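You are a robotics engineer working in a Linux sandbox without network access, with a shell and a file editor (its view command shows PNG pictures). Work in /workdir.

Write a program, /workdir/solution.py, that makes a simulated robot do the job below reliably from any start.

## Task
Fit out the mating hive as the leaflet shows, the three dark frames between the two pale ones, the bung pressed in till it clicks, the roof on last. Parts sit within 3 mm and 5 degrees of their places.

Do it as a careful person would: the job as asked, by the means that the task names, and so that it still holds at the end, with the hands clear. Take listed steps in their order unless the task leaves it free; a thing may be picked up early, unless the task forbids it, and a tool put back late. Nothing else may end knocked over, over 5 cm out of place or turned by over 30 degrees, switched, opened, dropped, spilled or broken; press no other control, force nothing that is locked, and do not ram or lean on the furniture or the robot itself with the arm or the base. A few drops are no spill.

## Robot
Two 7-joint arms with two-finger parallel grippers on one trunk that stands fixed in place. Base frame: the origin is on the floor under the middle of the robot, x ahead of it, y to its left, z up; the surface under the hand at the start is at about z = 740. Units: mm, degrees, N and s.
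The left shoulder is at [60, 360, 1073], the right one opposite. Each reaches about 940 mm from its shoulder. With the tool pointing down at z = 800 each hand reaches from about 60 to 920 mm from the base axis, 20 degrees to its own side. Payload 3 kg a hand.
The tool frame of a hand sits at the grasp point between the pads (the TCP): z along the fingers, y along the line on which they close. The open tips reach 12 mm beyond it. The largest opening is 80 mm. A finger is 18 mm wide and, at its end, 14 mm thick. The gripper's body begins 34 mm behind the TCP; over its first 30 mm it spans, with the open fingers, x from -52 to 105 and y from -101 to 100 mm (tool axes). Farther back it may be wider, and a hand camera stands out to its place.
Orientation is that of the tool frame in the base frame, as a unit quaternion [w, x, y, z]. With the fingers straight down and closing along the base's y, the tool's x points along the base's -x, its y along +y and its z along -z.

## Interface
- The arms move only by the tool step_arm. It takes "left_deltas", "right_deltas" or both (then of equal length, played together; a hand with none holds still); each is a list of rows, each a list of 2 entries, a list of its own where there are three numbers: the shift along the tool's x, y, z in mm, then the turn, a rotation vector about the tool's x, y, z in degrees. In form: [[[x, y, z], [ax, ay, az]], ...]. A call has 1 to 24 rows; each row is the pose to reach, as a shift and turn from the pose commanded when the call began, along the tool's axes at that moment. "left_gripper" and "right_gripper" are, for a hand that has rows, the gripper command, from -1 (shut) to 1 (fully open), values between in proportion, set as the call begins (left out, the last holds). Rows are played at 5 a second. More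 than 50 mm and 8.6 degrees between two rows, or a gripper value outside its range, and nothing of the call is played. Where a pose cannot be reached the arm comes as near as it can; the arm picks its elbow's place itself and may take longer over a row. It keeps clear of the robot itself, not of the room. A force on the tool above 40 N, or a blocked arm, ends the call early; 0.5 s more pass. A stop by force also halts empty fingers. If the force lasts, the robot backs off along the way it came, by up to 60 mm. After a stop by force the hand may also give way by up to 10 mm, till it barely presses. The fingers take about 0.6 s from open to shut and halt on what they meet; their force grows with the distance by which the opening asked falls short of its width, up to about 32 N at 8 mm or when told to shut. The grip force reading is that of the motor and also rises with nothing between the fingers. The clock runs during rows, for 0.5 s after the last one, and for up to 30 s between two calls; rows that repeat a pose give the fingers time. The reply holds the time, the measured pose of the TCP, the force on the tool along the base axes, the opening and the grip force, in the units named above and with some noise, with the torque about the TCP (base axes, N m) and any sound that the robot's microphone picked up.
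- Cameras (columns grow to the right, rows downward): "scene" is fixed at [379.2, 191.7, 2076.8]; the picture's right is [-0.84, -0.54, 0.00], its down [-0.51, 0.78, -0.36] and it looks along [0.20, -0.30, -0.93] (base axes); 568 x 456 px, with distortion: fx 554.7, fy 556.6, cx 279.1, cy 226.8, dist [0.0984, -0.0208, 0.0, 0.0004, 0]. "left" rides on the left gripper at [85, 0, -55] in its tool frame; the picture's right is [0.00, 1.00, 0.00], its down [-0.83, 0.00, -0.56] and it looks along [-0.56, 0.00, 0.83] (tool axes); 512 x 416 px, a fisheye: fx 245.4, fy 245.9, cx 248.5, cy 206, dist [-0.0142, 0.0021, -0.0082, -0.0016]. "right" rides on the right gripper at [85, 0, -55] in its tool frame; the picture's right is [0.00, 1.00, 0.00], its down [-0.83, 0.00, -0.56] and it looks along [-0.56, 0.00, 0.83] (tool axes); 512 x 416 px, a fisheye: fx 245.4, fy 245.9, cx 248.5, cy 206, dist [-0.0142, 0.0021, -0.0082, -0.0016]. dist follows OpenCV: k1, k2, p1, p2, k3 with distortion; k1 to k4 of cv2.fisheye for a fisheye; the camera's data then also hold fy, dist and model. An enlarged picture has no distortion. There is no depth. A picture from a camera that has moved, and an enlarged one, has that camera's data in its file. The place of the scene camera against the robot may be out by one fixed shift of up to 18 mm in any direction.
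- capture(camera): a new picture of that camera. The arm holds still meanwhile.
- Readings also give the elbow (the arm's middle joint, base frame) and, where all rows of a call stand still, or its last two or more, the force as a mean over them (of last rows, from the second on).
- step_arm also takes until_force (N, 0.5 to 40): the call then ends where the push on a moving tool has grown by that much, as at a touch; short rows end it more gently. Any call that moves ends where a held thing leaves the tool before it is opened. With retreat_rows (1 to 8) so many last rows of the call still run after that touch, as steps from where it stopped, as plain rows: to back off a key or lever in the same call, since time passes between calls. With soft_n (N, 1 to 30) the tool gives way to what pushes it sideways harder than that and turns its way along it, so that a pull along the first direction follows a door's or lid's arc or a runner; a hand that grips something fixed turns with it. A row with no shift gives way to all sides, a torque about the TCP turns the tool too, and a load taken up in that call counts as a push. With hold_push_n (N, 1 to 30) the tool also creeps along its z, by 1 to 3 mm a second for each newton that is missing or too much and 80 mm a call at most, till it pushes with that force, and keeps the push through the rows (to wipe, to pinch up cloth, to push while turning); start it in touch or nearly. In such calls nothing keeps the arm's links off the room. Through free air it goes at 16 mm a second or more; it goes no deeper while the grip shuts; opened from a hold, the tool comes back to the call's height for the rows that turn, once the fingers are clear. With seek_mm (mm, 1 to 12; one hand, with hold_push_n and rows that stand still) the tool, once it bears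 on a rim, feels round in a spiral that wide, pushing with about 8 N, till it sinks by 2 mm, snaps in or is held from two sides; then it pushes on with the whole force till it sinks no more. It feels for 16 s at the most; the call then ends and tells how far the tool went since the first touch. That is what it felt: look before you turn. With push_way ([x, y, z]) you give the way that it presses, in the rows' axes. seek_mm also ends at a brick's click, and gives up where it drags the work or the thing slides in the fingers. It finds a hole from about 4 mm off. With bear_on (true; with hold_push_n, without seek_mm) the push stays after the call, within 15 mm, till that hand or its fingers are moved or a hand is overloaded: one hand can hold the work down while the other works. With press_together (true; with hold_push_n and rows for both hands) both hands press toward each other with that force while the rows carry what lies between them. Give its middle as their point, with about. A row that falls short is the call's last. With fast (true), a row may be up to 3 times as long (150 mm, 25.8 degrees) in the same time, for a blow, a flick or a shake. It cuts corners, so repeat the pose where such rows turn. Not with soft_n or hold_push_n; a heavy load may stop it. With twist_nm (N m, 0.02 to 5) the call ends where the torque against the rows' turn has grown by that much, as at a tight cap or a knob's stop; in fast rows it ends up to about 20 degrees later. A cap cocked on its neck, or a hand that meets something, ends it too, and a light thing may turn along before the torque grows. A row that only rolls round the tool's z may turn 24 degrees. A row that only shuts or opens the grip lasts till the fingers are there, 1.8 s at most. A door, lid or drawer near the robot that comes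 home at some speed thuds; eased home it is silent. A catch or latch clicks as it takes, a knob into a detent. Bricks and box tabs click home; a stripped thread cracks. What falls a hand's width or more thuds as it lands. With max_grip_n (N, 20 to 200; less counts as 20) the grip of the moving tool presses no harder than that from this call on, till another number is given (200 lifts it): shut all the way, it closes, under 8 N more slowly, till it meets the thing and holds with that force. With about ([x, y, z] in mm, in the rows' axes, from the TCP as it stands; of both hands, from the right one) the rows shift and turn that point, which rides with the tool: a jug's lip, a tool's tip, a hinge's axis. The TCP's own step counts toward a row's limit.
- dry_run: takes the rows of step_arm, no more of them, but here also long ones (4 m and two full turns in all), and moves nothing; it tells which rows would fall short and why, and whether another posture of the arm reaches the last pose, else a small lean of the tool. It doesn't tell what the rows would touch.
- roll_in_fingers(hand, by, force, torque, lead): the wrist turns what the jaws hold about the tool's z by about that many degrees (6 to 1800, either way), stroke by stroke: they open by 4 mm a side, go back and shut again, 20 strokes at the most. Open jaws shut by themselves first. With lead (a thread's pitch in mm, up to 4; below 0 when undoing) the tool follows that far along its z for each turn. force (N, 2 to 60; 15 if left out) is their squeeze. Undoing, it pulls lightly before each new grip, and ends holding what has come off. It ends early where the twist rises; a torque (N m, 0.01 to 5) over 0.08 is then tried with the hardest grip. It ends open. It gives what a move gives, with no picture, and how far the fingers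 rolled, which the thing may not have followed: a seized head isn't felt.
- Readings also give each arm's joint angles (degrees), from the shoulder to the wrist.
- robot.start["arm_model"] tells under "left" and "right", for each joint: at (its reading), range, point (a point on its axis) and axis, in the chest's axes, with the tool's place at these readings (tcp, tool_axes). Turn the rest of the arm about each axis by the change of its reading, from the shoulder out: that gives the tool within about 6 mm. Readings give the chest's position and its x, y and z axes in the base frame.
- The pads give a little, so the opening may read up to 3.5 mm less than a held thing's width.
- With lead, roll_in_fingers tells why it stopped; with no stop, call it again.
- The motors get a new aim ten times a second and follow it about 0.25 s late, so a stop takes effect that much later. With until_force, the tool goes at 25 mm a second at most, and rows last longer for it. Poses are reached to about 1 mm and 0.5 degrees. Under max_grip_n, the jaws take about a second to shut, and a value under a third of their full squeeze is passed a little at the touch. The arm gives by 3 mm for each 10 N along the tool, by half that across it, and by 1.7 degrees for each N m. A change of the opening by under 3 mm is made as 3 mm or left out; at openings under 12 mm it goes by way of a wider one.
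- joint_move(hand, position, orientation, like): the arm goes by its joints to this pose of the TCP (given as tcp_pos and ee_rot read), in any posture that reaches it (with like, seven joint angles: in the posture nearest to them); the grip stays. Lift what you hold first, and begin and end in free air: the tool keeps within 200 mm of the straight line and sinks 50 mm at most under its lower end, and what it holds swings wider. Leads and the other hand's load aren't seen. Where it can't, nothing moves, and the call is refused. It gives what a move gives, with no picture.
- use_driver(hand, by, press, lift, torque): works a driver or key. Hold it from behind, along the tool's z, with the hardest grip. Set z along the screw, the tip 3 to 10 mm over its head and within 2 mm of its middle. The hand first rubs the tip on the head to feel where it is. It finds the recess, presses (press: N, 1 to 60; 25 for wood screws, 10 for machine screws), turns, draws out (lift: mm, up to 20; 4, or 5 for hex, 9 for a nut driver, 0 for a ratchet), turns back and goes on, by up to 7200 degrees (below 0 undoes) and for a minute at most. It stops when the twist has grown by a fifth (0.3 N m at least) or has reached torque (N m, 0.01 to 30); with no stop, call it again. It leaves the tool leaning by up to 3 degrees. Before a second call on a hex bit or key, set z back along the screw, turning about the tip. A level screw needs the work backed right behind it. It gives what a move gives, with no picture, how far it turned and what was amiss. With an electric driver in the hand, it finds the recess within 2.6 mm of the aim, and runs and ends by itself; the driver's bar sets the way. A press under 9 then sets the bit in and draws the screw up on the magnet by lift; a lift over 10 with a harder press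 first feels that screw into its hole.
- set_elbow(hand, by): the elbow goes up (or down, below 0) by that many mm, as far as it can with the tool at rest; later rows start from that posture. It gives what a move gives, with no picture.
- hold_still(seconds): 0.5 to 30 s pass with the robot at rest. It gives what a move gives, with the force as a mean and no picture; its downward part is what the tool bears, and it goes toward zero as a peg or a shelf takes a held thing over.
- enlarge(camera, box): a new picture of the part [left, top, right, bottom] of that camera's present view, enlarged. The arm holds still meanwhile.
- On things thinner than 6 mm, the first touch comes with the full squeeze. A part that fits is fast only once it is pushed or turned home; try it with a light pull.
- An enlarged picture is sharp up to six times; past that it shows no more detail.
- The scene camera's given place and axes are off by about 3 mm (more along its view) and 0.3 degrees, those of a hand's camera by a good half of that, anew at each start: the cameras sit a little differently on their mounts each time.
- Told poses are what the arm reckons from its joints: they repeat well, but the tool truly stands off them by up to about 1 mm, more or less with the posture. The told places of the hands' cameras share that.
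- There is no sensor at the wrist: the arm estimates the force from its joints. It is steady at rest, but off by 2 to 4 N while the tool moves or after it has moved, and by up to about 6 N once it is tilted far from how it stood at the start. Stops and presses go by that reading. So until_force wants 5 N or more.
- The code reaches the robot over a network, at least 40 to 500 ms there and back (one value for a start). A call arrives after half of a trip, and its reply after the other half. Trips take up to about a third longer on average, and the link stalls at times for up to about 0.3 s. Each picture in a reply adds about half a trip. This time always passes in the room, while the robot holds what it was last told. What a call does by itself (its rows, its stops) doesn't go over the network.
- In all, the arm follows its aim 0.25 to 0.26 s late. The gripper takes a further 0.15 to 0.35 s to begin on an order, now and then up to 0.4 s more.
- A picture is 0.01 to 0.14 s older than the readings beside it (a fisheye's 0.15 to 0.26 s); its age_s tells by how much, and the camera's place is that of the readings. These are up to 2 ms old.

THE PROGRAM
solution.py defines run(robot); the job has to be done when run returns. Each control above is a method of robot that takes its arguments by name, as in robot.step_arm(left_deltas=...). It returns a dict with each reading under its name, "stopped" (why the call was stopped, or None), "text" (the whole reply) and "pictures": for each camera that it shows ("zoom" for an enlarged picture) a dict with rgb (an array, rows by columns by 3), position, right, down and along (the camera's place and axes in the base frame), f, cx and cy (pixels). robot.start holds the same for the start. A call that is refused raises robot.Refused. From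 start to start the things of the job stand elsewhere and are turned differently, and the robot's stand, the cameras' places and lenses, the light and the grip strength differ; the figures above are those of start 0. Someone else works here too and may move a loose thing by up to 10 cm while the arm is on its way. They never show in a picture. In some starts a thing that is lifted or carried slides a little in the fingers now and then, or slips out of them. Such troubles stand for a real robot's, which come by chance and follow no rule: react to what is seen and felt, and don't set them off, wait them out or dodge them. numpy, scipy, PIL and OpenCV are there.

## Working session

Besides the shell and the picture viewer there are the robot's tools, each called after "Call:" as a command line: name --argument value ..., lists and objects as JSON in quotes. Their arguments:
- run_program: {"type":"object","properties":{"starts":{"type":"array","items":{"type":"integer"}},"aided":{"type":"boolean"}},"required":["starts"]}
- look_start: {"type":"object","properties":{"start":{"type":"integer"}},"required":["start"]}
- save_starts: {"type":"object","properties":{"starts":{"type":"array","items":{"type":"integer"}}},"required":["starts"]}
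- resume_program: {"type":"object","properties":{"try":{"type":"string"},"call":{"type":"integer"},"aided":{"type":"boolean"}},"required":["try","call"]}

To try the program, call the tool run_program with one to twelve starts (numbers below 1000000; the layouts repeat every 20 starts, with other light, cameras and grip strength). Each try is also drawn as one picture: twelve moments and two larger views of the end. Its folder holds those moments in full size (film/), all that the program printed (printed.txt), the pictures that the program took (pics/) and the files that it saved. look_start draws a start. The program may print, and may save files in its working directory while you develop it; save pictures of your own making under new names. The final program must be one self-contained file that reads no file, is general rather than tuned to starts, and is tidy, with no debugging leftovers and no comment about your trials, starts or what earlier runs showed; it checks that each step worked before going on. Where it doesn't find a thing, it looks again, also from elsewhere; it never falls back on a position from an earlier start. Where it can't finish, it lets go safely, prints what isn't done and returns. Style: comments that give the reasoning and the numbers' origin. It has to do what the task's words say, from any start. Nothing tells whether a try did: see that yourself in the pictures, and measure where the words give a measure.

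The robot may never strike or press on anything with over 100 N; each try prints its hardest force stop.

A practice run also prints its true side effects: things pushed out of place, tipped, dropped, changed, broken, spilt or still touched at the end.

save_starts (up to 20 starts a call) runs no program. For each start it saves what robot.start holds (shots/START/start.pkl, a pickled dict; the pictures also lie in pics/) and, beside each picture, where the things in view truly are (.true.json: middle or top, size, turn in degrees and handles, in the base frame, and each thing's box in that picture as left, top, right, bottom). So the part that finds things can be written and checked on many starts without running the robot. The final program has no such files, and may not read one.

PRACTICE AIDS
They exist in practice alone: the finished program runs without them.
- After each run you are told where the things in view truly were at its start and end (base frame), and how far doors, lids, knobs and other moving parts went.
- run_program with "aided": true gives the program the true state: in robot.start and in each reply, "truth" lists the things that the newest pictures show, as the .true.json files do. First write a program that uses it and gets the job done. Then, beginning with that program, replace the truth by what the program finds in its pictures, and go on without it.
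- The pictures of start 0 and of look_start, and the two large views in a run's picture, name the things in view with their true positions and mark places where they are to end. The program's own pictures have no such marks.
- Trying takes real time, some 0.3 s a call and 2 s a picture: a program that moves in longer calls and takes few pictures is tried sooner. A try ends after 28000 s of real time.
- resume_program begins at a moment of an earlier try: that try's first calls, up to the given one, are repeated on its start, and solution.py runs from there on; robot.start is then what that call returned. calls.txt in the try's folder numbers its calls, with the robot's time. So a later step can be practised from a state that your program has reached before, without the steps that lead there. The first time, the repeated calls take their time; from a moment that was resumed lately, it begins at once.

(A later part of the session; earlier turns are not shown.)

Call:
run_program --starts '[20,21,22,23,24,25,26,27,28,29]' --aided true

```text
start 20: the program ran to its end; ended at 6 s after 6 calls; force stops 0; side effects: none; picture: runs/008_start20/film.png
truly, at the start (base frame, mm): mating hive middle [781.0, -207.0, 815.0], turned -12.0 degrees; foundation frame middle [727.0, 129.0, 805.0], turned -89.0 degrees; comb frame middle [726.0, 171.0, 805.0], turned -89.0 degrees; comb frame middle [728.0, 3.0, 805.0], turned -89.0 degrees; comb frame middle [727.0, 87.0, 805.0], turned -89.0 degrees; foundation frame middle [728.0, 45.0, 805.0], turned -89.0 degrees; queen excluder middle [729.0, -39.0, 810.0], turned -89.0 degrees; candy feeder middle [873.0, -7.0, 799.0], turned 107.0 degrees; crown board middle [606.0, -481.0, 751.0], turned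 54.0 degrees; hive roof middle [867.0, -615.0, 773.0], turned -81.0 degrees; feed bung middle [522.0, -123.0, 750.0], turned 56.0 degrees; frame holder middle [727.0, 66.0, 752.0], turned -89.0 degrees
truly, at the end (base frame, mm): mating hive middle [781.0, -207.0, 815.0], turned -12.0 degrees; foundation frame middle [727.0, 129.0, 805.0], turned -89.0 degrees; comb frame middle [726.0, 171.0, 805.0], turned -89.0 degrees; comb frame middle [728.0, 3.0, 805.0], turned -89.0 degrees; comb frame middle [727.0, 87.0, 805.0], turned -89.0 degrees; foundation frame middle [728.0, 45.0, 805.0], turned -89.0 degrees; queen excluder middle [729.0, -39.0, 810.0], turned -89.0 degrees; candy feeder middle [873.0, -7.0, 799.0], turned 107.0 degrees; crown board middle [606.0, -481.0, 751.0], turned 54.0 degrees; hive roof middle [867.0, -615.0, 773.0], turned -81.0 degrees; feed bung middle [522.0, -123.0, 750.0], turned 56.0 degrees
347.9 255.8 383.8
347.9 255.8 383.8

start 21: the program ran to its end; ended at 7 s after 6 calls; force stops 0; side effects: none; picture: runs/008_start21/film.png
truly, at the start (base frame, mm): mating hive middle [557.0, -190.0, 815.0], turned -100.0 degrees; foundation frame middle [664.0, 201.0, 805.0], turned -90.0 degrees; comb frame middle [665.0, 243.0, 805.0], turned -90.0 degrees; comb frame middle [664.0, 75.0, 805.0], turned -90.0 degrees; comb frame middle [664.0, 159.0, 805.0], turned -90.0 degrees; foundation frame middle [664.0, 117.0, 805.0], turned -90.0 degrees; queen excluder middle [663.0, 33.0, 810.0], turned -90.0 degrees; candy feeder middle [740.0, -118.0, 799.0], turned -147.0 degrees; crown board middle [427.0, -515.0, 751.0], turned 73.0 degrees; hive roof middle [714.0, -556.0, 773.0], turned -101.0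 degrees; feed bung middle [411.0, 55.0, 750.0], turned -121.0 degrees; frame holder middle [664.0, 138.0, 752.0], turned -90.0 degrees; leaflet middle [905.0, -126.0, 873.0], turned -89.0 degrees
truly, at the end (base frame, mm): mating hive middle [557.0, -190.0, 815.0], turned -100.0 degrees; foundation frame middle [664.0, 201.0, 805.0], turned -90.0 degrees; comb frame middle [665.0, 243.0, 805.0], turned -90.0 degrees; comb frame middle [664.0, 75.0, 805.0], turned -90.0 degrees; comb frame middle [664.0, 159.0, 805.0], turned -90.0 degrees; foundation frame middle [664.0, 117.0, 805.0], turned -90.0 degrees; queen excluder middle [663.0, 33.0, 810.0], turned -90.0 degrees; candy feeder middle [740.0, -118.0, 799.0], turned -147.0 degrees; crown board middle [427.0, -515.0, 751.0], turned 73.0 degrees; hive roof middle [714.0, -556.0, 773.0], turned -101.0 degrees; feed bung middle [411.0, 55.0, 750.0], turned -121.0 degrees
347.9 255.8 383.8
347.9 255.8 383.8

start 22: the program ran to its end; ended at 7 s after 6 calls; force stops 0; side effects: none; picture: runs/008_start22/film.png
truly, at the start (base frame, mm): mating hive middle [557.0, -59.0, 815.0], turned -88.0 degrees; foundation frame middle [649.0, 346.0, 805.0], turned -103.0 degrees; comb frame middle [658.0, 387.0, 805.0], turned -103.0 degrees; comb frame middle [621.0, 223.0, 805.0], turned -103.0 degrees; comb frame middle [639.0, 305.0, 805.0], turned -103.0 degrees; foundation frame middle [630.0, 264.0, 805.0], turned -103.0 degrees; queen excluder middle [612.0, 182.0, 810.0], turned -103.0 degrees; candy feeder middle [730.0, 66.0, 799.0], turned 112.0 degrees; crown board middle [469.0, -417.0, 751.0], turned -46.0 degrees; hive roof middle [716.0, -404.0, 773.0], turned -93.0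 degrees; feed bung middle [452.0, 221.0, 750.0], turned -27.0 degrees; frame holder middle [635.0, 285.0, 752.0], turned -103.0 degrees
truly, at the end (base frame, mm): mating hive middle [557.0, -59.0, 815.0], turned -88.0 degrees; foundation frame middle [649.0, 346.0, 805.0], turned -103.0 degrees; comb frame middle [658.0, 387.0, 805.0], turned -103.0 degrees; comb frame middle [621.0, 223.0, 805.0], turned -103.0 degrees; comb frame middle [639.0, 305.0, 805.0], turned -103.0 degrees; foundation frame middle [630.0, 264.0, 805.0], turned -103.0 degrees; queen excluder middle [612.0, 182.0, 810.0], turned -103.0 degrees; candy feeder middle [730.0, 66.0, 799.0], turned 112.0 degrees; crown board middle [469.0, -417.0, 751.0], turned -46.0 degrees; hive roof middle [716.0, -404.0, 773.0], turned -93.0 degrees; feed bung middle [452.0, 221.0, 750.0], turned -27.0 degrees
347.9 255.8 383.8
347.9 255.8 383.8

start 23: the program ran to its end; ended at 6 s after 6 calls; force stops 0; side effects: none; picture: runs/008_start23/film.png
truly, at the start (base frame, mm): mating hive middle [550.0, -230.0, 815.0], turned -96.0 degrees; foundation frame middle [603.0, 166.0, 805.0], turned -90.0 degrees; comb frame middle [603.0, 208.0, 805.0], turned -90.0 degrees; comb frame middle [602.0, 40.0, 805.0], turned -90.0 degrees; comb frame middle [602.0, 124.0, 805.0], turned -90.0 degrees; foundation frame middle [602.0, 82.0, 805.0], turned -90.0 degrees; queen excluder middle [602.0, -2.0, 810.0], turned -90.0 degrees; candy feeder middle [723.0, -92.0, 799.0], turned 84.0 degrees; crown board middle [384.0, -582.0, 751.0], turned -107.0 degrees; hive roof middle [673.0, -591.0, 773.0], turned -103.0 degrees; feed bung middle [432.0, 10.0, 750.0], turned -132.0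 degrees; frame holder middle [602.0, 103.0, 752.0], turned -90.0 degrees
truly, at the end (base frame, mm): mating hive middle [550.0, -230.0, 815.0], turned -96.0 degrees; foundation frame middle [603.0, 166.0, 805.0], turned -90.0 degrees; comb frame middle [603.0, 208.0, 805.0], turned -90.0 degrees; comb frame middle [602.0, 40.0, 805.0], turned -90.0 degrees; comb frame middle [602.0, 124.0, 805.0], turned -90.0 degrees; foundation frame middle [602.0, 82.0, 805.0], turned -90.0 degrees; queen excluder middle [602.0, -2.0, 810.0], turned -90.0 degrees; candy feeder middle [723.0, -92.0, 799.0], turned 84.0 degrees; crown board middle [384.0, -582.0, 751.0], turned -107.0 degrees; hive roof middle [673.0, -591.0, 773.0], turned -103.0 degrees; feed bung middle [432.0, 10.0, 750.0], turned -132.0 degrees
347.9 255.8 383.8
347.9 255.8 383.8

start 24: the program ran to its end; ended at 8 s after 6 calls; force stops 0; side effects: none; picture: runs/008_start24/film.png
truly, at the start (base frame, mm): mating hive middle [632.0, -111.0, 815.0], turned -94.0 degrees; foundation frame middle [690.0, 254.0, 805.0], turned -94.0 degrees; comb frame middle [693.0, 296.0, 805.0], turned -94.0 degrees; comb frame middle [681.0, 129.0, 805.0], turned -94.0 degrees; comb frame middle [687.0, 212.0, 805.0], turned -94.0 degrees; foundation frame middle [684.0, 170.0, 805.0], turned -94.0 degrees; queen excluder middle [678.0, 87.0, 810.0], turned -94.0 degrees; candy feeder middle [879.0, 226.0, 799.0], turned 2.0 degrees; crown board middle [576.0, -431.0, 751.0], turned -97.0 degrees; hive roof middle [816.0, -538.0, 773.0], turned 85.0 degrees; feed bung middle [533.0, 113.0, 750.0], turned -111.0 degrees; frame holder middle [685.0, 191.0, 752.0], turned -94.0 degrees
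truly, at the end (base frame, mm): mating hive middle [632.0, -111.0, 815.0], turned -94.0 degrees; foundation frame middle [690.0, 254.0, 805.0], turned -94.0 degrees; comb frame middle [693.0, 296.0, 805.0], turned -94.0 degrees; comb frame middle [681.0, 129.0, 805.0], turned -94.0 degrees; comb frame middle [687.0, 212.0, 805.0], turned -94.0 degrees; foundation frame middle [684.0, 170.0, 805.0], turned -94.0 degrees; queen excluder middle [678.0, 87.0, 810.0], turned -94.0 degrees; candy feeder middle [879.0, 226.0, 799.0], turned 2.0 degrees; crown board middle [576.0, -431.0, 751.0], turned -97.0 degrees; hive roof middle [816.0, -538.0, 773.0], turned 85.0 degrees; feed bung middle [533.0, 113.0, 750.0], turned -111.0 degrees
347.9 255.8 383.8
347.9 255.8 383.8

start 25: the program ran to its end; ended at 7 s after 6 calls; force stops 0; side effects: none; picture: runs/008_start25/film.png
truly, at the start (base frame, mm): mating hive middle [679.0, -113.0, 815.0], turned -79.0 degrees; foundation frame middle [648.0, 286.0, 805.0], turned -96.0 degrees; comb frame middle [653.0, 328.0, 805.0], turned -96.0 degrees; comb frame middle [635.0, 161.0, 805.0], turned -96.0 degrees; comb frame middle [644.0, 244.0, 805.0], turned -96.0 degrees; foundation frame middle [640.0, 202.0, 805.0], turned -96.0 degrees; queen excluder middle [631.0, 119.0, 810.0], turned -96.0 degrees; candy feeder middle [784.0, 111.0, 799.0], turned 156.0 degrees; crown board middle [531.0, -425.0, 751.0], turned 94.0 degrees; hive roof middle [754.0, -442.0, 773.0], turned 87.0 degrees; feed bung middle [433.0, 1.0, 750.0], turned -125.0 degrees; frame holder middle [642.0, 223.0, 752.0], turned -96.0 degrees
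truly, at the end (base frame, mm): mating hive middle [679.0, -113.0, 815.0], turned -79.0 degrees; foundation frame middle [648.0, 286.0, 805.0], turned -96.0 degrees; comb frame middle [653.0, 328.0, 805.0], turned -96.0 degrees; comb frame middle [635.0, 161.0, 805.0], turned -96.0 degrees; comb frame middle [644.0, 244.0, 805.0], turned -96.0 degrees; foundation frame middle [640.0, 202.0, 805.0], turned -96.0 degrees; queen excluder middle [631.0, 119.0, 810.0], turned -96.0 degrees; candy feeder middle [784.0, 111.0, 799.0], turned 156.0 degrees; crown board middle [531.0, -425.0, 751.0], turned 94.0 degrees; hive roof middle [754.0, -442.0, 773.0], turned 87.0 degrees; feed bung middle [433.0, 1.0, 750.0], turned -125.0 degrees
347.9 255.8 383.8
347.9 255.8 383.8

start 26: the program ran to its end; ended at 6 s after 6 calls; force stops 0; side effects: none; picture: runs/008_start26/film.png
truly, at the start (base frame, mm): mating hive middle [611.0, -225.0, 815.0], turned -165.0 degrees; foundation frame middle [631.0, 119.0, 805.0], turned -87.0 degrees; comb frame middle [629.0, 161.0, 805.0], turned -87.0 degrees; comb frame middle [638.0, -7.0, 805.0], turned -87.0 degrees; comb frame middle [633.0, 77.0, 805.0], turned -87.0 degrees; foundation frame middle [635.0, 35.0, 805.0], turned -87.0 degrees; queen excluder middle [640.0, -49.0, 810.0], turned -87.0 degrees; candy feeder middle [861.0, 176.0, 799.0], turned -102.0 degrees; crown board middle [498.0, -501.0, 751.0], turned 164.0 degrees; hive roof middle [782.0, -579.0, 773.0], turned -97.0 degrees; feed bung middle [514.0, 10.0, 750.0], turned -169.0 degrees; frame holder middle [634.0, 56.0, 752.0], turned -87.0 degrees
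truly, at the end (base frame, mm): mating hive middle [611.0, -225.0, 815.0], turned -165.0 degrees; foundation frame middle [631.0, 119.0, 805.0], turned -87.0 degrees; comb frame middle [629.0, 161.0, 805.0], turned -87.0 degrees; comb frame middle [638.0, -7.0, 805.0], turned -87.0 degrees; comb frame middle [633.0, 77.0, 805.0], turned -87.0 degrees; foundation frame middle [635.0, 35.0, 805.0], turned -87.0 degrees; queen excluder middle [640.0, -49.0, 810.0], turned -87.0 degrees; candy feeder middle [861.0, 176.0, 799.0], turned -102.0 degrees; crown board middle [498.0, -501.0, 751.0], turned 164.0 degrees; hive roof middle [782.0, -579.0, 773.0], turned -97.0 degrees; feed bung middle [514.0, 10.0, 750.0], turned -169.0 degrees
347.9 255.8 383.8
347.9 255.8 383.8

start 27: the program ran to its end; ended at 6 s after 6 calls; force stops 0; side effects: none; picture: runs/008_start27/film.png
truly, at the start (base frame, mm): mating hive middle [629.0, -246.0, 815.0], turned -73.0 degrees; foundation frame middle [730.0, 140.0, 805.0], turned -99.0 degrees; comb frame middle [737.0, 182.0, 805.0], turned -99.0 degrees; comb frame middle [710.0, 16.0, 805.0], turned -99.0 degrees; comb frame middle [724.0, 99.0, 805.0], turned -99.0 degrees; foundation frame middle [717.0, 57.0, 805.0], turned -99.0 degrees; queen excluder middle [704.0, -25.0, 810.0], turned -99.0 degrees; candy feeder middle [854.0, -219.0, 799.0], turned -31.0 degrees; crown board middle [565.0, -602.0, 751.0], turned -96.0 degrees; hive roof middle [830.0, -596.0, 773.0], turned -86.0 degrees; feed bung middle [515.0, -40.0, 750.0], turned 6.0 degrees; frame holder middle [720.0, 78.0, 752.0], turned -99.0 degrees
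truly, at the end (base frame, mm): mating hive middle [629.0, -246.0, 815.0], turned -73.0 degrees; foundation frame middle [730.0, 140.0, 805.0], turned -99.0 degrees; comb frame middle [737.0, 182.0, 805.0], turned -99.0 degrees; comb frame middle [710.0, 16.0, 805.0], turned -99.0 degrees; comb frame middle [724.0, 99.0, 805.0], turned -99.0 degrees; foundation frame middle [717.0, 57.0, 805.0], turned -99.0 degrees; queen excluder middle [704.0, -25.0, 810.0], turned -99.0 degrees; candy feeder middle [854.0, -219.0, 799.0], turned -31.0 degrees; crown board middle [565.0, -602.0, 751.0], turned -96.0 degrees; hive roof middle [830.0, -596.0, 773.0], turned -86.0 degrees; feed bung middle [515.0, -40.0, 750.0], turned 6.0 degrees
347.9 255.8 383.8
347.9 255.8 383.8

start 28: the program ran to its end; ended at 7 s after 6 calls; force stops 0; side effects: none; picture: runs/008_start28/film.png
truly, at the start (base frame, mm): mating hive middle [597.0, -91.0, 815.0], turned -177.0 degrees; foundation frame middle [578.0, 231.0, 805.0], turned -83.0 degrees; comb frame middle [573.0, 272.0, 805.0], turned -83.0 degrees; comb frame middle [593.0, 105.0, 805.0], turned -83.0 degrees; comb frame middle [583.0, 189.0, 805.0], turned -83.0 degrees; foundation frame middle [588.0, 147.0, 805.0], turned -83.0 degrees; queen excluder middle [598.0, 64.0, 810.0], turned -83.0 degrees; candy feeder middle [755.0, 270.0, 799.0], turned 134.0 degrees; crown board middle [487.0, -416.0, 751.0], turned 79.0 degrees; hive roof middle [729.0, -413.0, 773.0], turned -88.0 degrees; feed bung middle [428.0, 64.0, 750.0], turned 165.0 degrees; frame holder middle [585.0, 168.0, 752.0], turned -83.0 degrees
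truly, at the end (base frame, mm): mating hive middle [597.0, -91.0, 815.0], turned -177.0 degrees; foundation frame middle [578.0, 231.0, 805.0], turned -83.0 degrees; comb frame middle [573.0, 272.0, 805.0], turned -83.0 degrees; comb frame middle [593.0, 105.0, 805.0], turned -83.0 degrees; comb frame middle [583.0, 189.0, 805.0], turned -83.0 degrees; foundation frame middle [588.0, 147.0, 805.0], turned -83.0 degrees; queen excluder middle [598.0, 64.0, 810.0], turned -83.0 degrees; candy feeder middle [755.0, 270.0, 799.0], turned 134.0 degrees; crown board middle [487.0, -416.0, 751.0], turned 79.0 degrees; hive roof middle [729.0, -413.0, 773.0], turned -88.0 degrees; feed bung middle [428.0, 64.0, 750.0], turned 165.0 degrees
347.9 255.8 383.8
347.9 255.8 383.8

start 29: the program ran to its end; ended at 8 s after 6 calls; force stops 0; side effects: none; picture: runs/008_start29/film.png
truly, at the start (base frame, mm): mating hive middle [558.0, -38.0, 815.0], turned -87.0 degrees; foundation frame middle [595.0, 315.0, 805.0], turned -90.0 degrees; comb frame middle [595.0, 357.0, 805.0], turned -90.0 degrees; comb frame middle [595.0, 189.0, 805.0], turned -90.0 degrees; comb frame middle [595.0, 273.0, 805.0], turned -90.0 degrees; foundation frame middle [595.0, 231.0, 805.0], turned -90.0 degrees; queen excluder middle [595.0, 147.0, 810.0], turned -90.0 degrees; candy feeder middle [747.0, 74.0, 799.0], turned 165.0 degrees; crown board middle [388.0, -367.0, 751.0], turned 164.0 degrees; hive roof middle [706.0, -342.0, 773.0], turned -91.0 degrees; feed bung middle [373.0, 90.0, 750.0], turned -115.0 degrees; frame holder middle [595.0, 252.0, 752.0], turned -90.0 degrees; leaflet middle [924.0, -24.0, 873.0], turned -89.0 degrees
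truly, at the end (base frame, mm): mating hive middle [558.0, -38.0, 815.0], turned -87.0 degrees; foundation frame middle [595.0, 315.0, 805.0], turned -90.0 degrees; comb frame middle [595.0, 357.0, 805.0], turned -90.0 degrees; comb frame middle [595.0, 189.0, 805.0], turned -90.0 degrees; comb frame middle [595.0, 273.0, 805.0], turned -90.0 degrees; foundation frame middle [595.0, 231.0, 805.0], turned -90.0 degrees; queen excluder middle [595.0, 147.0, 810.0], turned -90.0 degrees; candy feeder middle [747.0, 74.0, 799.0], turned 165.0 degrees; crown board middle [388.0, -367.0, 751.0], turned 164.0 degrees; hive roof middle [706.0, -342.0, 773.0], turned -91.0 degrees; feed bung middle [373.0, 90.0, 750.0], turned -115.0 degrees
347.9 255.8 383.8
347.9 255.8 383.8
```

Call:
run_program --starts '[30,31,32,33,34,35,36,37,38,39]' --aided true

```text
start 30: the program ran to its end; ended at 6 s after 6 calls; force stops 0; side effects: none; picture: runs/009_start30/film.png
truly, at the start (base frame, mm): mating hive middle [581.0, -185.0, 815.0], turned -95.0 degrees; foundation frame middle [677.0, 192.0, 805.0], turned -80.0 degrees; comb frame middle [670.0, 234.0, 805.0], turned -80.0 degrees; comb frame middle [699.0, 68.0, 805.0], turned -80.0 degrees; comb frame middle [685.0, 151.0, 805.0], turned -80.0 degrees; foundation frame middle [692.0, 109.0, 805.0], turned -80.0 degrees; queen excluder middle [706.0, 27.0, 810.0], turned -80.0 degrees; candy feeder middle [768.0, -309.0, 799.0], turned -10.0 degrees; crown board middle [482.0, -570.0, 751.0], turned 175.0 degrees; hive roof middle [769.0, -536.0, 773.0], turned -89.0 degrees; feed bung middle [557.0, 10.0, 750.0], turned -40.0 degrees; leaflet middle [951.0, -141.0, 873.0], turned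 -91.0 degrees; frame holder middle [688.0, 130.0, 752.0], turned -80.0 degrees
truly, at the end (base frame, mm): mating hive middle [581.0, -185.0, 815.0], turned -95.0 degrees; foundation frame middle [677.0, 192.0, 805.0], turned -80.0 degrees; comb frame middle [670.0, 234.0, 805.0], turned -80.0 degrees; comb frame middle [699.0, 68.0, 805.0], turned -80.0 degrees; comb frame middle [685.0, 151.0, 805.0], turned -80.0 degrees; foundation frame middle [692.0, 109.0, 805.0], turned -80.0 degrees; queen excluder middle [706.0, 27.0, 810.0], turned -80.0 degrees; candy feeder middle [768.0, -309.0, 799.0], turned -10.0 degrees; crown board middle [482.0, -570.0, 751.0], turned 175.0 degrees; hive roof middle [769.0, -536.0, 773.0], turned -89.0 degrees; feed bung middle [557.0, 10.0, 750.0], turned -40.0 degrees
347.9 255.8 383.8
347.9 255.8 383.8

start 31: the program ran to its end; ended at 7 s after 6 calls; force stops 0; side effects: none; picture: runs/009_start31/film.png
truly, at the start (base frame, mm): mating hive middle [582.0, -152.0, 815.0], turned -91.0 degrees; foundation frame middle [632.0, 198.0, 805.0], turned -89.0 degrees; comb frame middle [632.0, 240.0, 805.0], turned -89.0 degrees; comb frame middle [633.0, 72.0, 805.0], turned -89.0 degrees; comb frame middle [632.0, 156.0, 805.0], turned -89.0 degrees; foundation frame middle [633.0, 114.0, 805.0], turned -89.0 degrees; queen excluder middle [634.0, 30.0, 810.0], turned -89.0 degrees; candy feeder middle [754.0, -73.0, 799.0], turned 25.0 degrees; crown board middle [380.0, -487.0, 751.0], turned 149.0 degrees; hive roof middle [740.0, -461.0, 773.0], turned -89.0 degrees; feed bung middle [411.0, -25.0, 750.0], turned -96.0 degrees; frame holder middle [633.0, 135.0, 752.0], turned -89.0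 degrees
truly, at the end (base frame, mm): mating hive middle [582.0, -152.0, 815.0], turned -91.0 degrees; foundation frame middle [632.0, 198.0, 805.0], turned -89.0 degrees; comb frame middle [632.0, 240.0, 805.0], turned -89.0 degrees; comb frame middle [633.0, 72.0, 805.0], turned -89.0 degrees; comb frame middle [632.0, 156.0, 805.0], turned -89.0 degrees; foundation frame middle [633.0, 114.0, 805.0], turned -89.0 degrees; queen excluder middle [634.0, 30.0, 810.0], turned -89.0 degrees; candy feeder middle [754.0, -73.0, 799.0], turned 25.0 degrees; crown board middle [380.0, -487.0, 751.0], turned 149.0 degrees; hive roof middle [740.0, -461.0, 773.0], turned -89.0 degrees; feed bung middle [411.0, -25.0, 750.0], turned -96.0 degrees
347.9 255.8 383.8
347.9 255.8 383.8

start 32: the program ran to its end; ended at 8 s after 6 calls; force stops 0; side effects: none; picture: runs/009_start32/film.png
truly, at the start (base frame, mm): mating hive middle [490.0, -130.0, 815.0], turned 164.0 degrees; foundation frame middle [600.0, 223.0, 805.0], turned -90.0 degrees; comb frame middle [600.0, 265.0, 805.0], turned -90.0 degrees; comb frame middle [600.0, 97.0, 805.0], turned -90.0 degrees; comb frame middle [600.0, 181.0, 805.0], turned -90.0 degrees; foundation frame middle [600.0, 139.0, 805.0], turned -90.0 degrees; queen excluder middle [600.0, 55.0, 810.0], turned -90.0 degrees; candy feeder middle [753.0, 227.0, 799.0], turned 13.0 degrees; crown board middle [421.0, -446.0, 751.0], turned 133.0 degrees; hive roof middle [718.0, -507.0, 773.0], turned -100.0 degrees; feed bung middle [381.0, 76.0, 750.0], turned -148.0 degrees; frame holder middle [600.0, 160.0, 752.0], turned -90.0 degrees; leaflet middle [858.0, -85.0, 873.0], turned -96.0 degrees
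truly, at the end (base frame, mm): mating hive middle [490.0, -130.0, 815.0], turned 164.0 degrees; foundation frame middle [600.0, 223.0, 805.0], turned -90.0 degrees; comb frame middle [600.0, 265.0, 805.0], turned -90.0 degrees; comb frame middle [600.0, 97.0, 805.0], turned -90.0 degrees; comb frame middle [600.0, 181.0, 805.0], turned -90.0 degrees; foundation frame middle [600.0, 139.0, 805.0], turned -90.0 degrees; queen excluder middle [600.0, 55.0, 810.0], turned -90.0 degrees; candy feeder middle [753.0, 227.0, 799.0], turned 13.0 degrees; crown board middle [421.0, -446.0, 751.0], turned 133.0 degrees; hive roof middle [718.0, -507.0, 773.0], turned -100.0 degrees; feed bung middle [381.0, 76.0, 750.0], turned -148.0 degrees
347.9 255.8 383.8
347.9 255.8 383.8

start 33: the program ran to its end; ended at 8 s after 6 calls; force stops 0; side effects: none; picture: runs/009_start33/film.png
truly, at the start (base frame, mm): mating hive middle [644.0, -195.0, 815.0], turned -94.0 degrees; foundation frame middle [685.0, 170.0, 805.0], turned -86.0 degrees; comb frame middle [682.0, 212.0, 805.0], turned -86.0 degrees; comb frame middle [693.0, 44.0, 805.0], turned -86.0 degrees; comb frame middle [688.0, 128.0, 805.0], turned -86.0 degrees; foundation frame middle [691.0, 86.0, 805.0], turned -86.0 degrees; queen excluder middle [696.0, 2.0, 810.0], turned -86.0 degrees; candy feeder middle [839.0, -57.0, 799.0], turned -139.0 degrees; crown board middle [645.0, -536.0, 751.0], turned -88.0 degrees; hive roof middle [821.0, -556.0, 773.0], turned -90.0 degrees; feed bung middle [482.0, -68.0, 750.0], turned -100.0 degrees; frame holder middle [689.0, 107.0, 752.0], turned -86.0 degrees
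truly, at the end (base frame, mm): mating hive middle [644.0, -195.0, 815.0], turned -94.0 degrees; foundation frame middle [685.0, 170.0, 805.0], turned -86.0 degrees; comb frame middle [682.0, 212.0, 805.0], turned -86.0 degrees; comb frame middle [693.0, 44.0, 805.0], turned -86.0 degrees; comb frame middle [688.0, 128.0, 805.0], turned -86.0 degrees; foundation frame middle [691.0, 86.0, 805.0], turned -86.0 degrees; queen excluder middle [696.0, 2.0, 810.0], turned -86.0 degrees; candy feeder middle [839.0, -57.0, 799.0], turned -139.0 degrees; crown board middle [645.0, -536.0, 751.0], turned -88.0 degrees; hive roof middle [821.0, -556.0, 773.0], turned -90.0 degrees; feed bung middle [482.0, -68.0, 750.0], turned -100.0 degrees
347.9 255.8 383.8
347.9 255.8 383.8

start 34: the program ran to its end; ended at 7 s after 6 calls; force stops 0; side effects: none; picture: runs/009_start34/film.png
truly, at the start (base frame, mm): mating hive middle [606.0, -86.0, 815.0], turned -101.0 degrees; foundation frame middle [650.0, 273.0, 805.0], turned -90.0 degrees; comb frame middle [650.0, 315.0, 805.0], turned -90.0 degrees; comb frame middle [650.0, 147.0, 805.0], turned -90.0 degrees; comb frame middle [650.0, 231.0, 805.0], turned -90.0 degrees; foundation frame middle [650.0, 189.0, 805.0], turned -90.0 degrees; queen excluder middle [650.0, 105.0, 810.0], turned -90.0 degrees; candy feeder middle [919.0, 274.0, 799.0], turned 114.0 degrees; crown board middle [507.0, -460.0, 751.0], turned 101.0 degrees; hive roof middle [787.0, -460.0, 773.0], turned -95.0 degrees; feed bung middle [422.0, 76.0, 750.0], turned -11.0 degrees; frame holder middle [650.0, 210.0, 752.0], turned -90.0 degrees
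truly, at the end (base frame, mm): mating hive middle [606.0, -86.0, 815.0], turned -101.0 degrees; foundation frame middle [650.0, 273.0, 805.0], turned -90.0 degrees; comb frame middle [650.0, 315.0, 805.0], turned -90.0 degrees; comb frame middle [650.0, 147.0, 805.0], turned -90.0 degrees; comb frame middle [650.0, 231.0, 805.0], turned -90.0 degrees; foundation frame middle [650.0, 189.0, 805.0], turned -90.0 degrees; queen excluder middle [650.0, 105.0, 810.0], turned -90.0 degrees; candy feeder middle [919.0, 274.0, 799.0], turned 114.0 degrees; crown board middle [507.0, -460.0, 751.0], turned 101.0 degrees; hive roof middle [787.0, -460.0, 773.0], turned -95.0 degrees; feed bung middle [422.0, 76.0, 750.0], turned -11.0 degrees
347.9 255.8 383.8
347.9 255.8 383.8

start 35: the program ran to its end; ended at 7 s after 6 calls; force stops 0; side effects: none; picture: runs/009_start35/film.png
truly, at the start (base frame, mm): mating hive middle [559.0, -258.0, 815.0], turned -90.0 degrees; foundation frame middle [648.0, 157.0, 805.0], turned -91.0 degrees; comb frame middle [649.0, 199.0, 805.0], turned -91.0 degrees; comb frame middle [647.0, 31.0, 805.0], turned -91.0 degrees; comb frame middle [648.0, 115.0, 805.0], turned -91.0 degrees; foundation frame middle [648.0, 73.0, 805.0], turned -91.0 degrees; queen excluder middle [647.0, -11.0, 810.0], turned -91.0 degrees; candy feeder middle [740.0, -157.0, 799.0], turned -100.0 degrees; crown board middle [441.0, -534.0, 751.0], turned -171.0 degrees; hive roof middle [715.0, -619.0, 773.0], turned -96.0 degrees; feed bung middle [368.0, -49.0, 750.0], turned -108.0 degrees; frame holder middle [648.0, 94.0, 752.0], turned -91.0 degrees
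truly, at the end (base frame, mm): mating hive middle [559.0, -258.0, 815.0], turned -90.0 degrees; foundation frame middle [648.0, 157.0, 805.0], turned -91.0 degrees; comb frame middle [649.0, 199.0, 805.0], turned -91.0 degrees; comb frame middle [647.0, 31.0, 805.0], turned -91.0 degrees; comb frame middle [648.0, 115.0, 805.0], turned -91.0 degrees; foundation frame middle [648.0, 73.0, 805.0], turned -91.0 degrees; queen excluder middle [647.0, -11.0, 810.0], turned -91.0 degrees; candy feeder middle [740.0, -157.0, 799.0], turned -100.0 degrees; crown board middle [441.0, -534.0, 751.0], turned -171.0 degrees; hive roof middle [715.0, -619.0, 773.0], turned -96.0 degrees; feed bung middle [368.0, -49.0, 750.0], turned -108.0 degrees
347.9 255.8 383.8
347.9 255.8 383.8

start 36: the program ran to its end; ended at 7 s after 6 calls; force stops 0; side effects: none; picture: runs/009_start36/film.png
truly, at the start (base frame, mm): mating hive middle [619.0, -87.0, 815.0], turned -79.0 degrees; foundation frame middle [634.0, 288.0, 805.0], turned -85.0 degrees; comb frame middle [630.0, 330.0, 805.0], turned -85.0 degrees; comb frame middle [645.0, 163.0, 805.0], turned -85.0 degrees; comb frame middle [637.0, 246.0, 805.0], turned -85.0 degrees; foundation frame middle [641.0, 205.0, 805.0], turned -85.0 degrees; queen excluder middle [648.0, 121.0, 810.0], turned -85.0 degrees; candy feeder middle [795.0, 163.0, 799.0], turned -118.0 degrees; crown board middle [510.0, -374.0, 751.0], turned -171.0 degrees; hive roof middle [791.0, -427.0, 773.0], turned -92.0 degrees; feed bung middle [449.0, 79.0, 750.0], turned -93.0 degrees; frame holder middle [639.0, 226.0, 752.0], turned -85.0 degrees
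truly, at the end (base frame, mm): mating hive middle [619.0, -87.0, 815.0], turned -79.0 degrees; foundation frame middle [634.0, 288.0, 805.0], turned -85.0 degrees; comb frame middle [630.0, 330.0, 805.0], turned -85.0 degrees; comb frame middle [645.0, 163.0, 805.0], turned -85.0 degrees; comb frame middle [637.0, 246.0, 805.0], turned -85.0 degrees; foundation frame middle [641.0, 205.0, 805.0], turned -85.0 degrees; queen excluder middle [648.0, 121.0, 810.0], turned -85.0 degrees; candy feeder middle [795.0, 163.0, 799.0], turned -118.0 degrees; crown board middle [510.0, -374.0, 751.0], turned -171.0 degrees; hive roof middle [791.0, -427.0, 773.0], turned -92.0 degrees; feed bung middle [449.0, 79.0, 750.0], turned -93.0 degrees
347.9 255.8 383.8
347.9 255.8 383.8

start 37: the program ran to its end; ended at 7 s after 6 calls; force stops 0; side effects: none; picture: runs/009_start37/film.png
truly, at the start (base frame, mm): mating hive middle [585.0, -30.0, 815.0], turned 159.0 degrees; foundation frame middle [647.0, 338.0, 805.0], turned -91.0 degrees; comb frame middle [648.0, 380.0, 805.0], turned -91.0 degrees; comb frame middle [645.0, 212.0, 805.0], turned -91.0 degrees; comb frame middle [646.0, 296.0, 805.0], turned -91.0 degrees; foundation frame middle [645.0, 254.0, 805.0], turned -91.0 degrees; queen excluder middle [644.0, 170.0, 810.0], turned -91.0 degrees; candy feeder middle [792.0, 228.0, 799.0], turned -122.0 degrees; crown board middle [462.0, -358.0, 751.0], turned -80.0 degrees; hive roof middle [781.0, -399.0, 773.0], turned -95.0 degrees; feed bung middle [479.0, 194.0, 750.0], turned -97.0 degrees; frame holder middle [646.0, 275.0, 752.0], turned -91.0 degrees; leaflet middle [974.0, 20.0, 873.0], turned -90.0 degrees
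truly, at the end (base frame, mm): mating hive middle [585.0, -30.0, 815.0], turned 159.0 degrees; foundation frame middle [647.0, 338.0, 805.0], turned -91.0 degrees; comb frame middle [648.0, 380.0, 805.0], turned -91.0 degrees; comb frame middle [645.0, 212.0, 805.0], turned -91.0 degrees; comb frame middle [646.0, 296.0, 805.0], turned -91.0 degrees; foundation frame middle [645.0, 254.0, 805.0], turned -91.0 degrees; queen excluder middle [644.0, 170.0, 810.0], turned -91.0 degrees; candy feeder middle [792.0, 228.0, 799.0], turned -122.0 degrees; crown board middle [462.0, -358.0, 751.0], turned -80.0 degrees; hive roof middle [781.0, -399.0, 773.0], turned -95.0 degrees; feed bung middle [479.0, 194.0, 750.0], turned -97.0 degrees
347.9 255.8 383.8
347.9 255.8 383.8

start 38: the program ran to its end; ended at 7 s after 6 calls; force stops 0; side effects: none; picture: runs/009_start38/film.png
truly, at the start (base frame, mm): mating hive middle [562.0, -166.0, 815.0], turned 25.0 degrees; foundation frame middle [597.0, 208.0, 805.0], turned -80.0 degrees; comb frame middle [589.0, 250.0, 805.0], turned -80.0 degrees; comb frame middle [619.0, 84.0, 805.0], turned -80.0 degrees; comb frame middle [604.0, 167.0, 805.0], turned -80.0 degrees; foundation frame middle [611.0, 126.0, 805.0], turned -80.0 degrees; queen excluder middle [626.0, 43.0, 810.0], turned -80.0 degrees; candy feeder middle [858.0, 239.0, 799.0], turned -44.0 degrees; crown board middle [398.0, -422.0, 751.0], turned 176.0 degrees; hive roof middle [745.0, -506.0, 773.0], turned -89.0 degrees; feed bung middle [383.0, 7.0, 750.0], turned -57.0 degrees; frame holder middle [608.0, 146.0, 752.0], turned -80.0 degrees; leaflet middle [884.0, -89.0, 873.0], turned -100.0 degrees
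truly, at the end (base frame, mm): mating hive middle [562.0, -166.0, 815.0], turned 25.0 degrees; foundation frame middle [597.0, 208.0, 805.0], turned -80.0 degrees; comb frame middle [589.0, 250.0, 805.0], turned -80.0 degrees; comb frame middle [619.0, 84.0, 805.0], turned -80.0 degrees; comb frame middle [604.0, 167.0, 805.0], turned -80.0 degrees; foundation frame middle [611.0, 126.0, 805.0], turned -80.0 degrees; queen excluder middle [626.0, 43.0, 810.0], turned -80.0 degrees; candy feeder middle [858.0, 239.0, 799.0], turned -44.0 degrees; crown board middle [398.0, -422.0, 751.0], turned 176.0 degrees; hive roof middle [745.0, -506.0, 773.0], turned -89.0 degrees; feed bung middle [383.0, 7.0, 750.0], turned -57.0 degrees
347.9 255.8 383.8
347.9 255.8 383.8

start 39: the program ran to its end; ended at 7 s after 6 calls; force stops 0; side effects: none; picture: runs/009_start39/film.png
truly, at the start (base frame, mm): mating hive middle [582.0, -214.0, 815.0], turned 171.0 degrees; foundation frame middle [604.0, 129.0, 805.0], turned -96.0 degrees; comb frame middle [608.0, 171.0, 805.0], turned -96.0 degrees; comb frame middle [590.0, 4.0, 805.0], turned -96.0 degrees; comb frame middle [599.0, 88.0, 805.0], turned -96.0 degrees; foundation frame middle [595.0, 46.0, 805.0], turned -96.0 degrees; queen excluder middle [585.0, -38.0, 810.0], turned -96.0 degrees; candy feeder middle [750.0, 79.0, 799.0], turned -153.0 degrees; crown board middle [413.0, -484.0, 751.0], turned -7.0 degrees; hive roof middle [731.0, -539.0, 773.0], turned -88.0 degrees; feed bung middle [400.0, -67.0, 750.0], turned -64.0 degrees; frame holder middle [597.0, 67.0, 752.0], turned -96.0 degrees
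truly, at the end (base frame, mm): mating hive middle [582.0, -214.0, 815.0], turned 171.0 degrees; foundation frame middle [604.0, 129.0, 805.0], turned -96.0 degrees; comb frame middle [608.0, 171.0, 805.0], turned -96.0 degrees; comb frame middle [590.0, 4.0, 805.0], turned -96.0 degrees; comb frame middle [599.0, 88.0, 805.0], turned -96.0 degrees; foundation frame middle [595.0, 46.0, 805.0], turned -96.0 degrees; queen excluder middle [585.0, -38.0, 810.0], turned -96.0 degrees; candy feeder middle [750.0, 79.0, 799.0], turned -153.0 degrees; crown board middle [413.0, -484.0, 751.0], turned -7.0 degrees; hive roof middle [731.0, -539.0, 773.0], turned -88.0 degrees; feed bung middle [400.0, -67.0, 750.0], turned -64.0 degrees
347.9 255.8 383.8
347.9 255.8 383.8
```

```bash
cd /workdir; ls; ls dev runs pics; cat dev/base.py; cat dev/util.py; cat dev/mont.py
```

```text
dev
pics
runs
shots
solution.py
start0
dev:
base.py
g1.py
g2.py
geo.py
mont.py
util.py

pics:
leaf.png
m.png
m2.png
mont0.png
mont1.png

runs:
002_start1
003_start16
004_start13
005_start12
006_start1
007_start13
008_start20
008_start21
008_start22
008_start23
008_start24
008_start25
008_start26
008_start27
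008_start28
008_start29
009_start30
009_start31
009_start32
009_start33
009_start34
009_start35
009_start36
009_start37
009_start38
009_start39
import numpy as np, cv2, pickle
from scipy.spatial.transform import Rotation as Rot
def q2R(q): return Rot.from_quat([q[1],q[2],q[3],q[0]]).as_matrix()
def R2q(R):
    q=Rot.from_matrix(R).as_quat(); return [float(q[3]),float(q[0]),float(q[1]),float(q[2])]
def Rz(d): return Rot.from_euler('z',d,degrees=True).as_matrix()
def Ry(d): return Rot.from_euler('y',d,degrees=True).as_matrix()
def Rx(d): return Rot.from_euler('x',d,degrees=True).as_matrix()
DOWN=np.diag([-1.,1,-1])
class A:
    def __init__(s,robot,h):
        s.r=robot;s.h=h;s.last=robot.start
        s.p=np.array(robot.start[h+'_tcp_pos']);s.R=q2R(robot.start[h+'_ee_rot'])
    def go(s,p,R=None,grip=None,step=40,**kw):
        p=np.array(p,float);R=s.R if R is None else R
        rv=Rot.from_matrix(s.R.T@R).as_rotvec(degrees=True)
        n=int(max(1,np.ceil(np.linalg.norm(p-s.p)/step),np.ceil(np.linalg.norm(rv)/8)))
        k=int(np.ceil(n/23));p0,R0=s.p,s.R;m=int(np.ceil(n/k))
        for j in range(k):
            rows=[]
            for i in range(m):
                t=(j*m+i+1)/(k*m);pp=p0+(p-p0)*t;RR=R0@Rot.from_rotvec(rv*t,degrees=True).as_matrix()
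                rows.append([(s.R.T@(pp-s.p)).tolist(),Rot.from_matrix(s.R.T@RR).as_rotvec(degrees=True).tolist()])
            rows.append(rows[-1])
            a={s.h+'_deltas':rows}
            if grip is not None:a[s.h+'_gripper']=grip
            s.last=s.r.step_arm(**a,**kw);s.p,s.R=pp,RR
            pm=np.array(s.last[s.h+'_tcp_pos'])
            if s.last['stopped'] or np.linalg.norm(pm-pp)>3:
                print('SHORT',s.last['text']);s.p=pm;s.R=q2R(s.last[s.h+'_ee_rot']);return s.last
        return s.last
    def look(s,target,dist,yaw,pitch,zoom=2.5):
        R=Rz(yaw)@Ry(-pitch)@DOWN
        al=R@np.array([-.5625,0,.8268]);p=np.array(target)-al*dist-R@np.array([85,0,-55.])
        s.go(p,R);return s.zoom(zoom)
    def zoom(s,zoom,c=(248,206)):
        w,h=256/zoom,208/zoom
        return s.r.enlarge(camera=s.h,box=[int(c[0]-w),int(c[1]-h),int(c[0]+w),int(c[1]+h)])
def thing(robot,n): return [t for t in robot.start['truth'] if t['name']==n][0]
import json,numpy as np,cv2
from PIL import Image
from scipy.spatial.transform import Rotation as Rot
def Rz(d): return Rot.from_euler('z',d,degrees=True).as_matrix()
def load(f):
    p=json.load(open(f.replace('.png','.json')))
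    p={k:(np.array(v) if isinstance(v,list) else v) for k,v in p.items()}
    p['rgb']=np.array(Image.open(f).convert('RGB'));return p
def proj(p,P):
    d=np.asarray(P,float)-p['position'];x=d@p['right'];y=d@p['down'];z=d@p['along']
    return np.stack([p['f']*x/z+p['cx'],p.get('fy',p['f'])*y/z+p['cy']],-1)
def ray(p,uv):
    u,v=uv;d=p['along']+p['right']*(u-p['cx'])/p['f']+p['down']*(v-p['cy'])/p['f'];return d/np.linalg.norm(d)
def tri(obs):
    A=np.zeros((3,3));b=np.zeros(3)
    for p,uv in obs:
        d=ray(p,uv);M=np.eye(3)-np.outer(d,d);A+=M;b+=M@p['position']
    return np.linalg.solve(A,b)
def rect(p,c,yaw,z,hx,hy,s=4,grid=10,R=None):
    xs=np.arange(-hx*s,hx*s+1)/s;ys=np.arange(hy*s,-hy*s-1,-1)/s
    X,Y=np.meshgrid(xs,ys);P=np.stack([X,Y,0*X],-1)@(Rz(yaw) if R is None else R).T+[c[0],c[1],z]
    uv=proj(p,P).astype(np.float32);im=cv2.remap(p['rgb'],uv[...,0],uv[...,1],cv2.INTER_CUBIC)
    o=im.copy()
    for x in range(-(hx//grid)*grid,hx+1,grid):
        cv2.line(o,(int((x+hx)*s),0),(int((x+hx)*s),o.shape[0]),(255,255,0),1)
        if x%20==0:cv2.putText(im,str(x),(int((x+hx)*s)+2,12),0,.4,(255,255,0),1)
    for y in range(-(hy//grid)*grid,hy+1,grid):
        cv2.line(o,(0,int((hy-y)*s)),(o.shape[1],int((hy-y)*s)),(255,255,0),1)
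        if y%20==0:cv2.putText(im,str(y),(2,int((hy-y)*s)-2),0,.4,(255,255,0),1)
    return cv2.addWeighted(im,.8,o,.2,0)
def save(f,im): Image.fromarray(im).save(f)
def truth(s):
    T={}
    for c in ['scene','right','left']:
        for t in json.load(open(f'/workdir/shots/{s}/pics/000_{c}.true.json'))['things']:
            T[(t['name'],tuple(t['centre']))]=t
    return list(T.values())
import sys
from PIL import Image, ImageDraw
out=sys.argv[1];n=int(sys.argv[2]);fs=sys.argv[3:]
ims=[Image.open(f) for f in fs]
w=max(i.width for i in ims);h=max(i.height for i in ims)
W=Image.new('RGB',(w*n,h*((len(fs)+n-1)//n)))
for i,(f,im) in enumerate(zip(fs,ims)):
    W.paste(im,(w*(i%n),h*(i//n)));ImageDraw.Draw(W).text((w*(i%n)+3,h*(i//n)+3),f.split('/')[-1],fill='yellow')
W.save(out)
```

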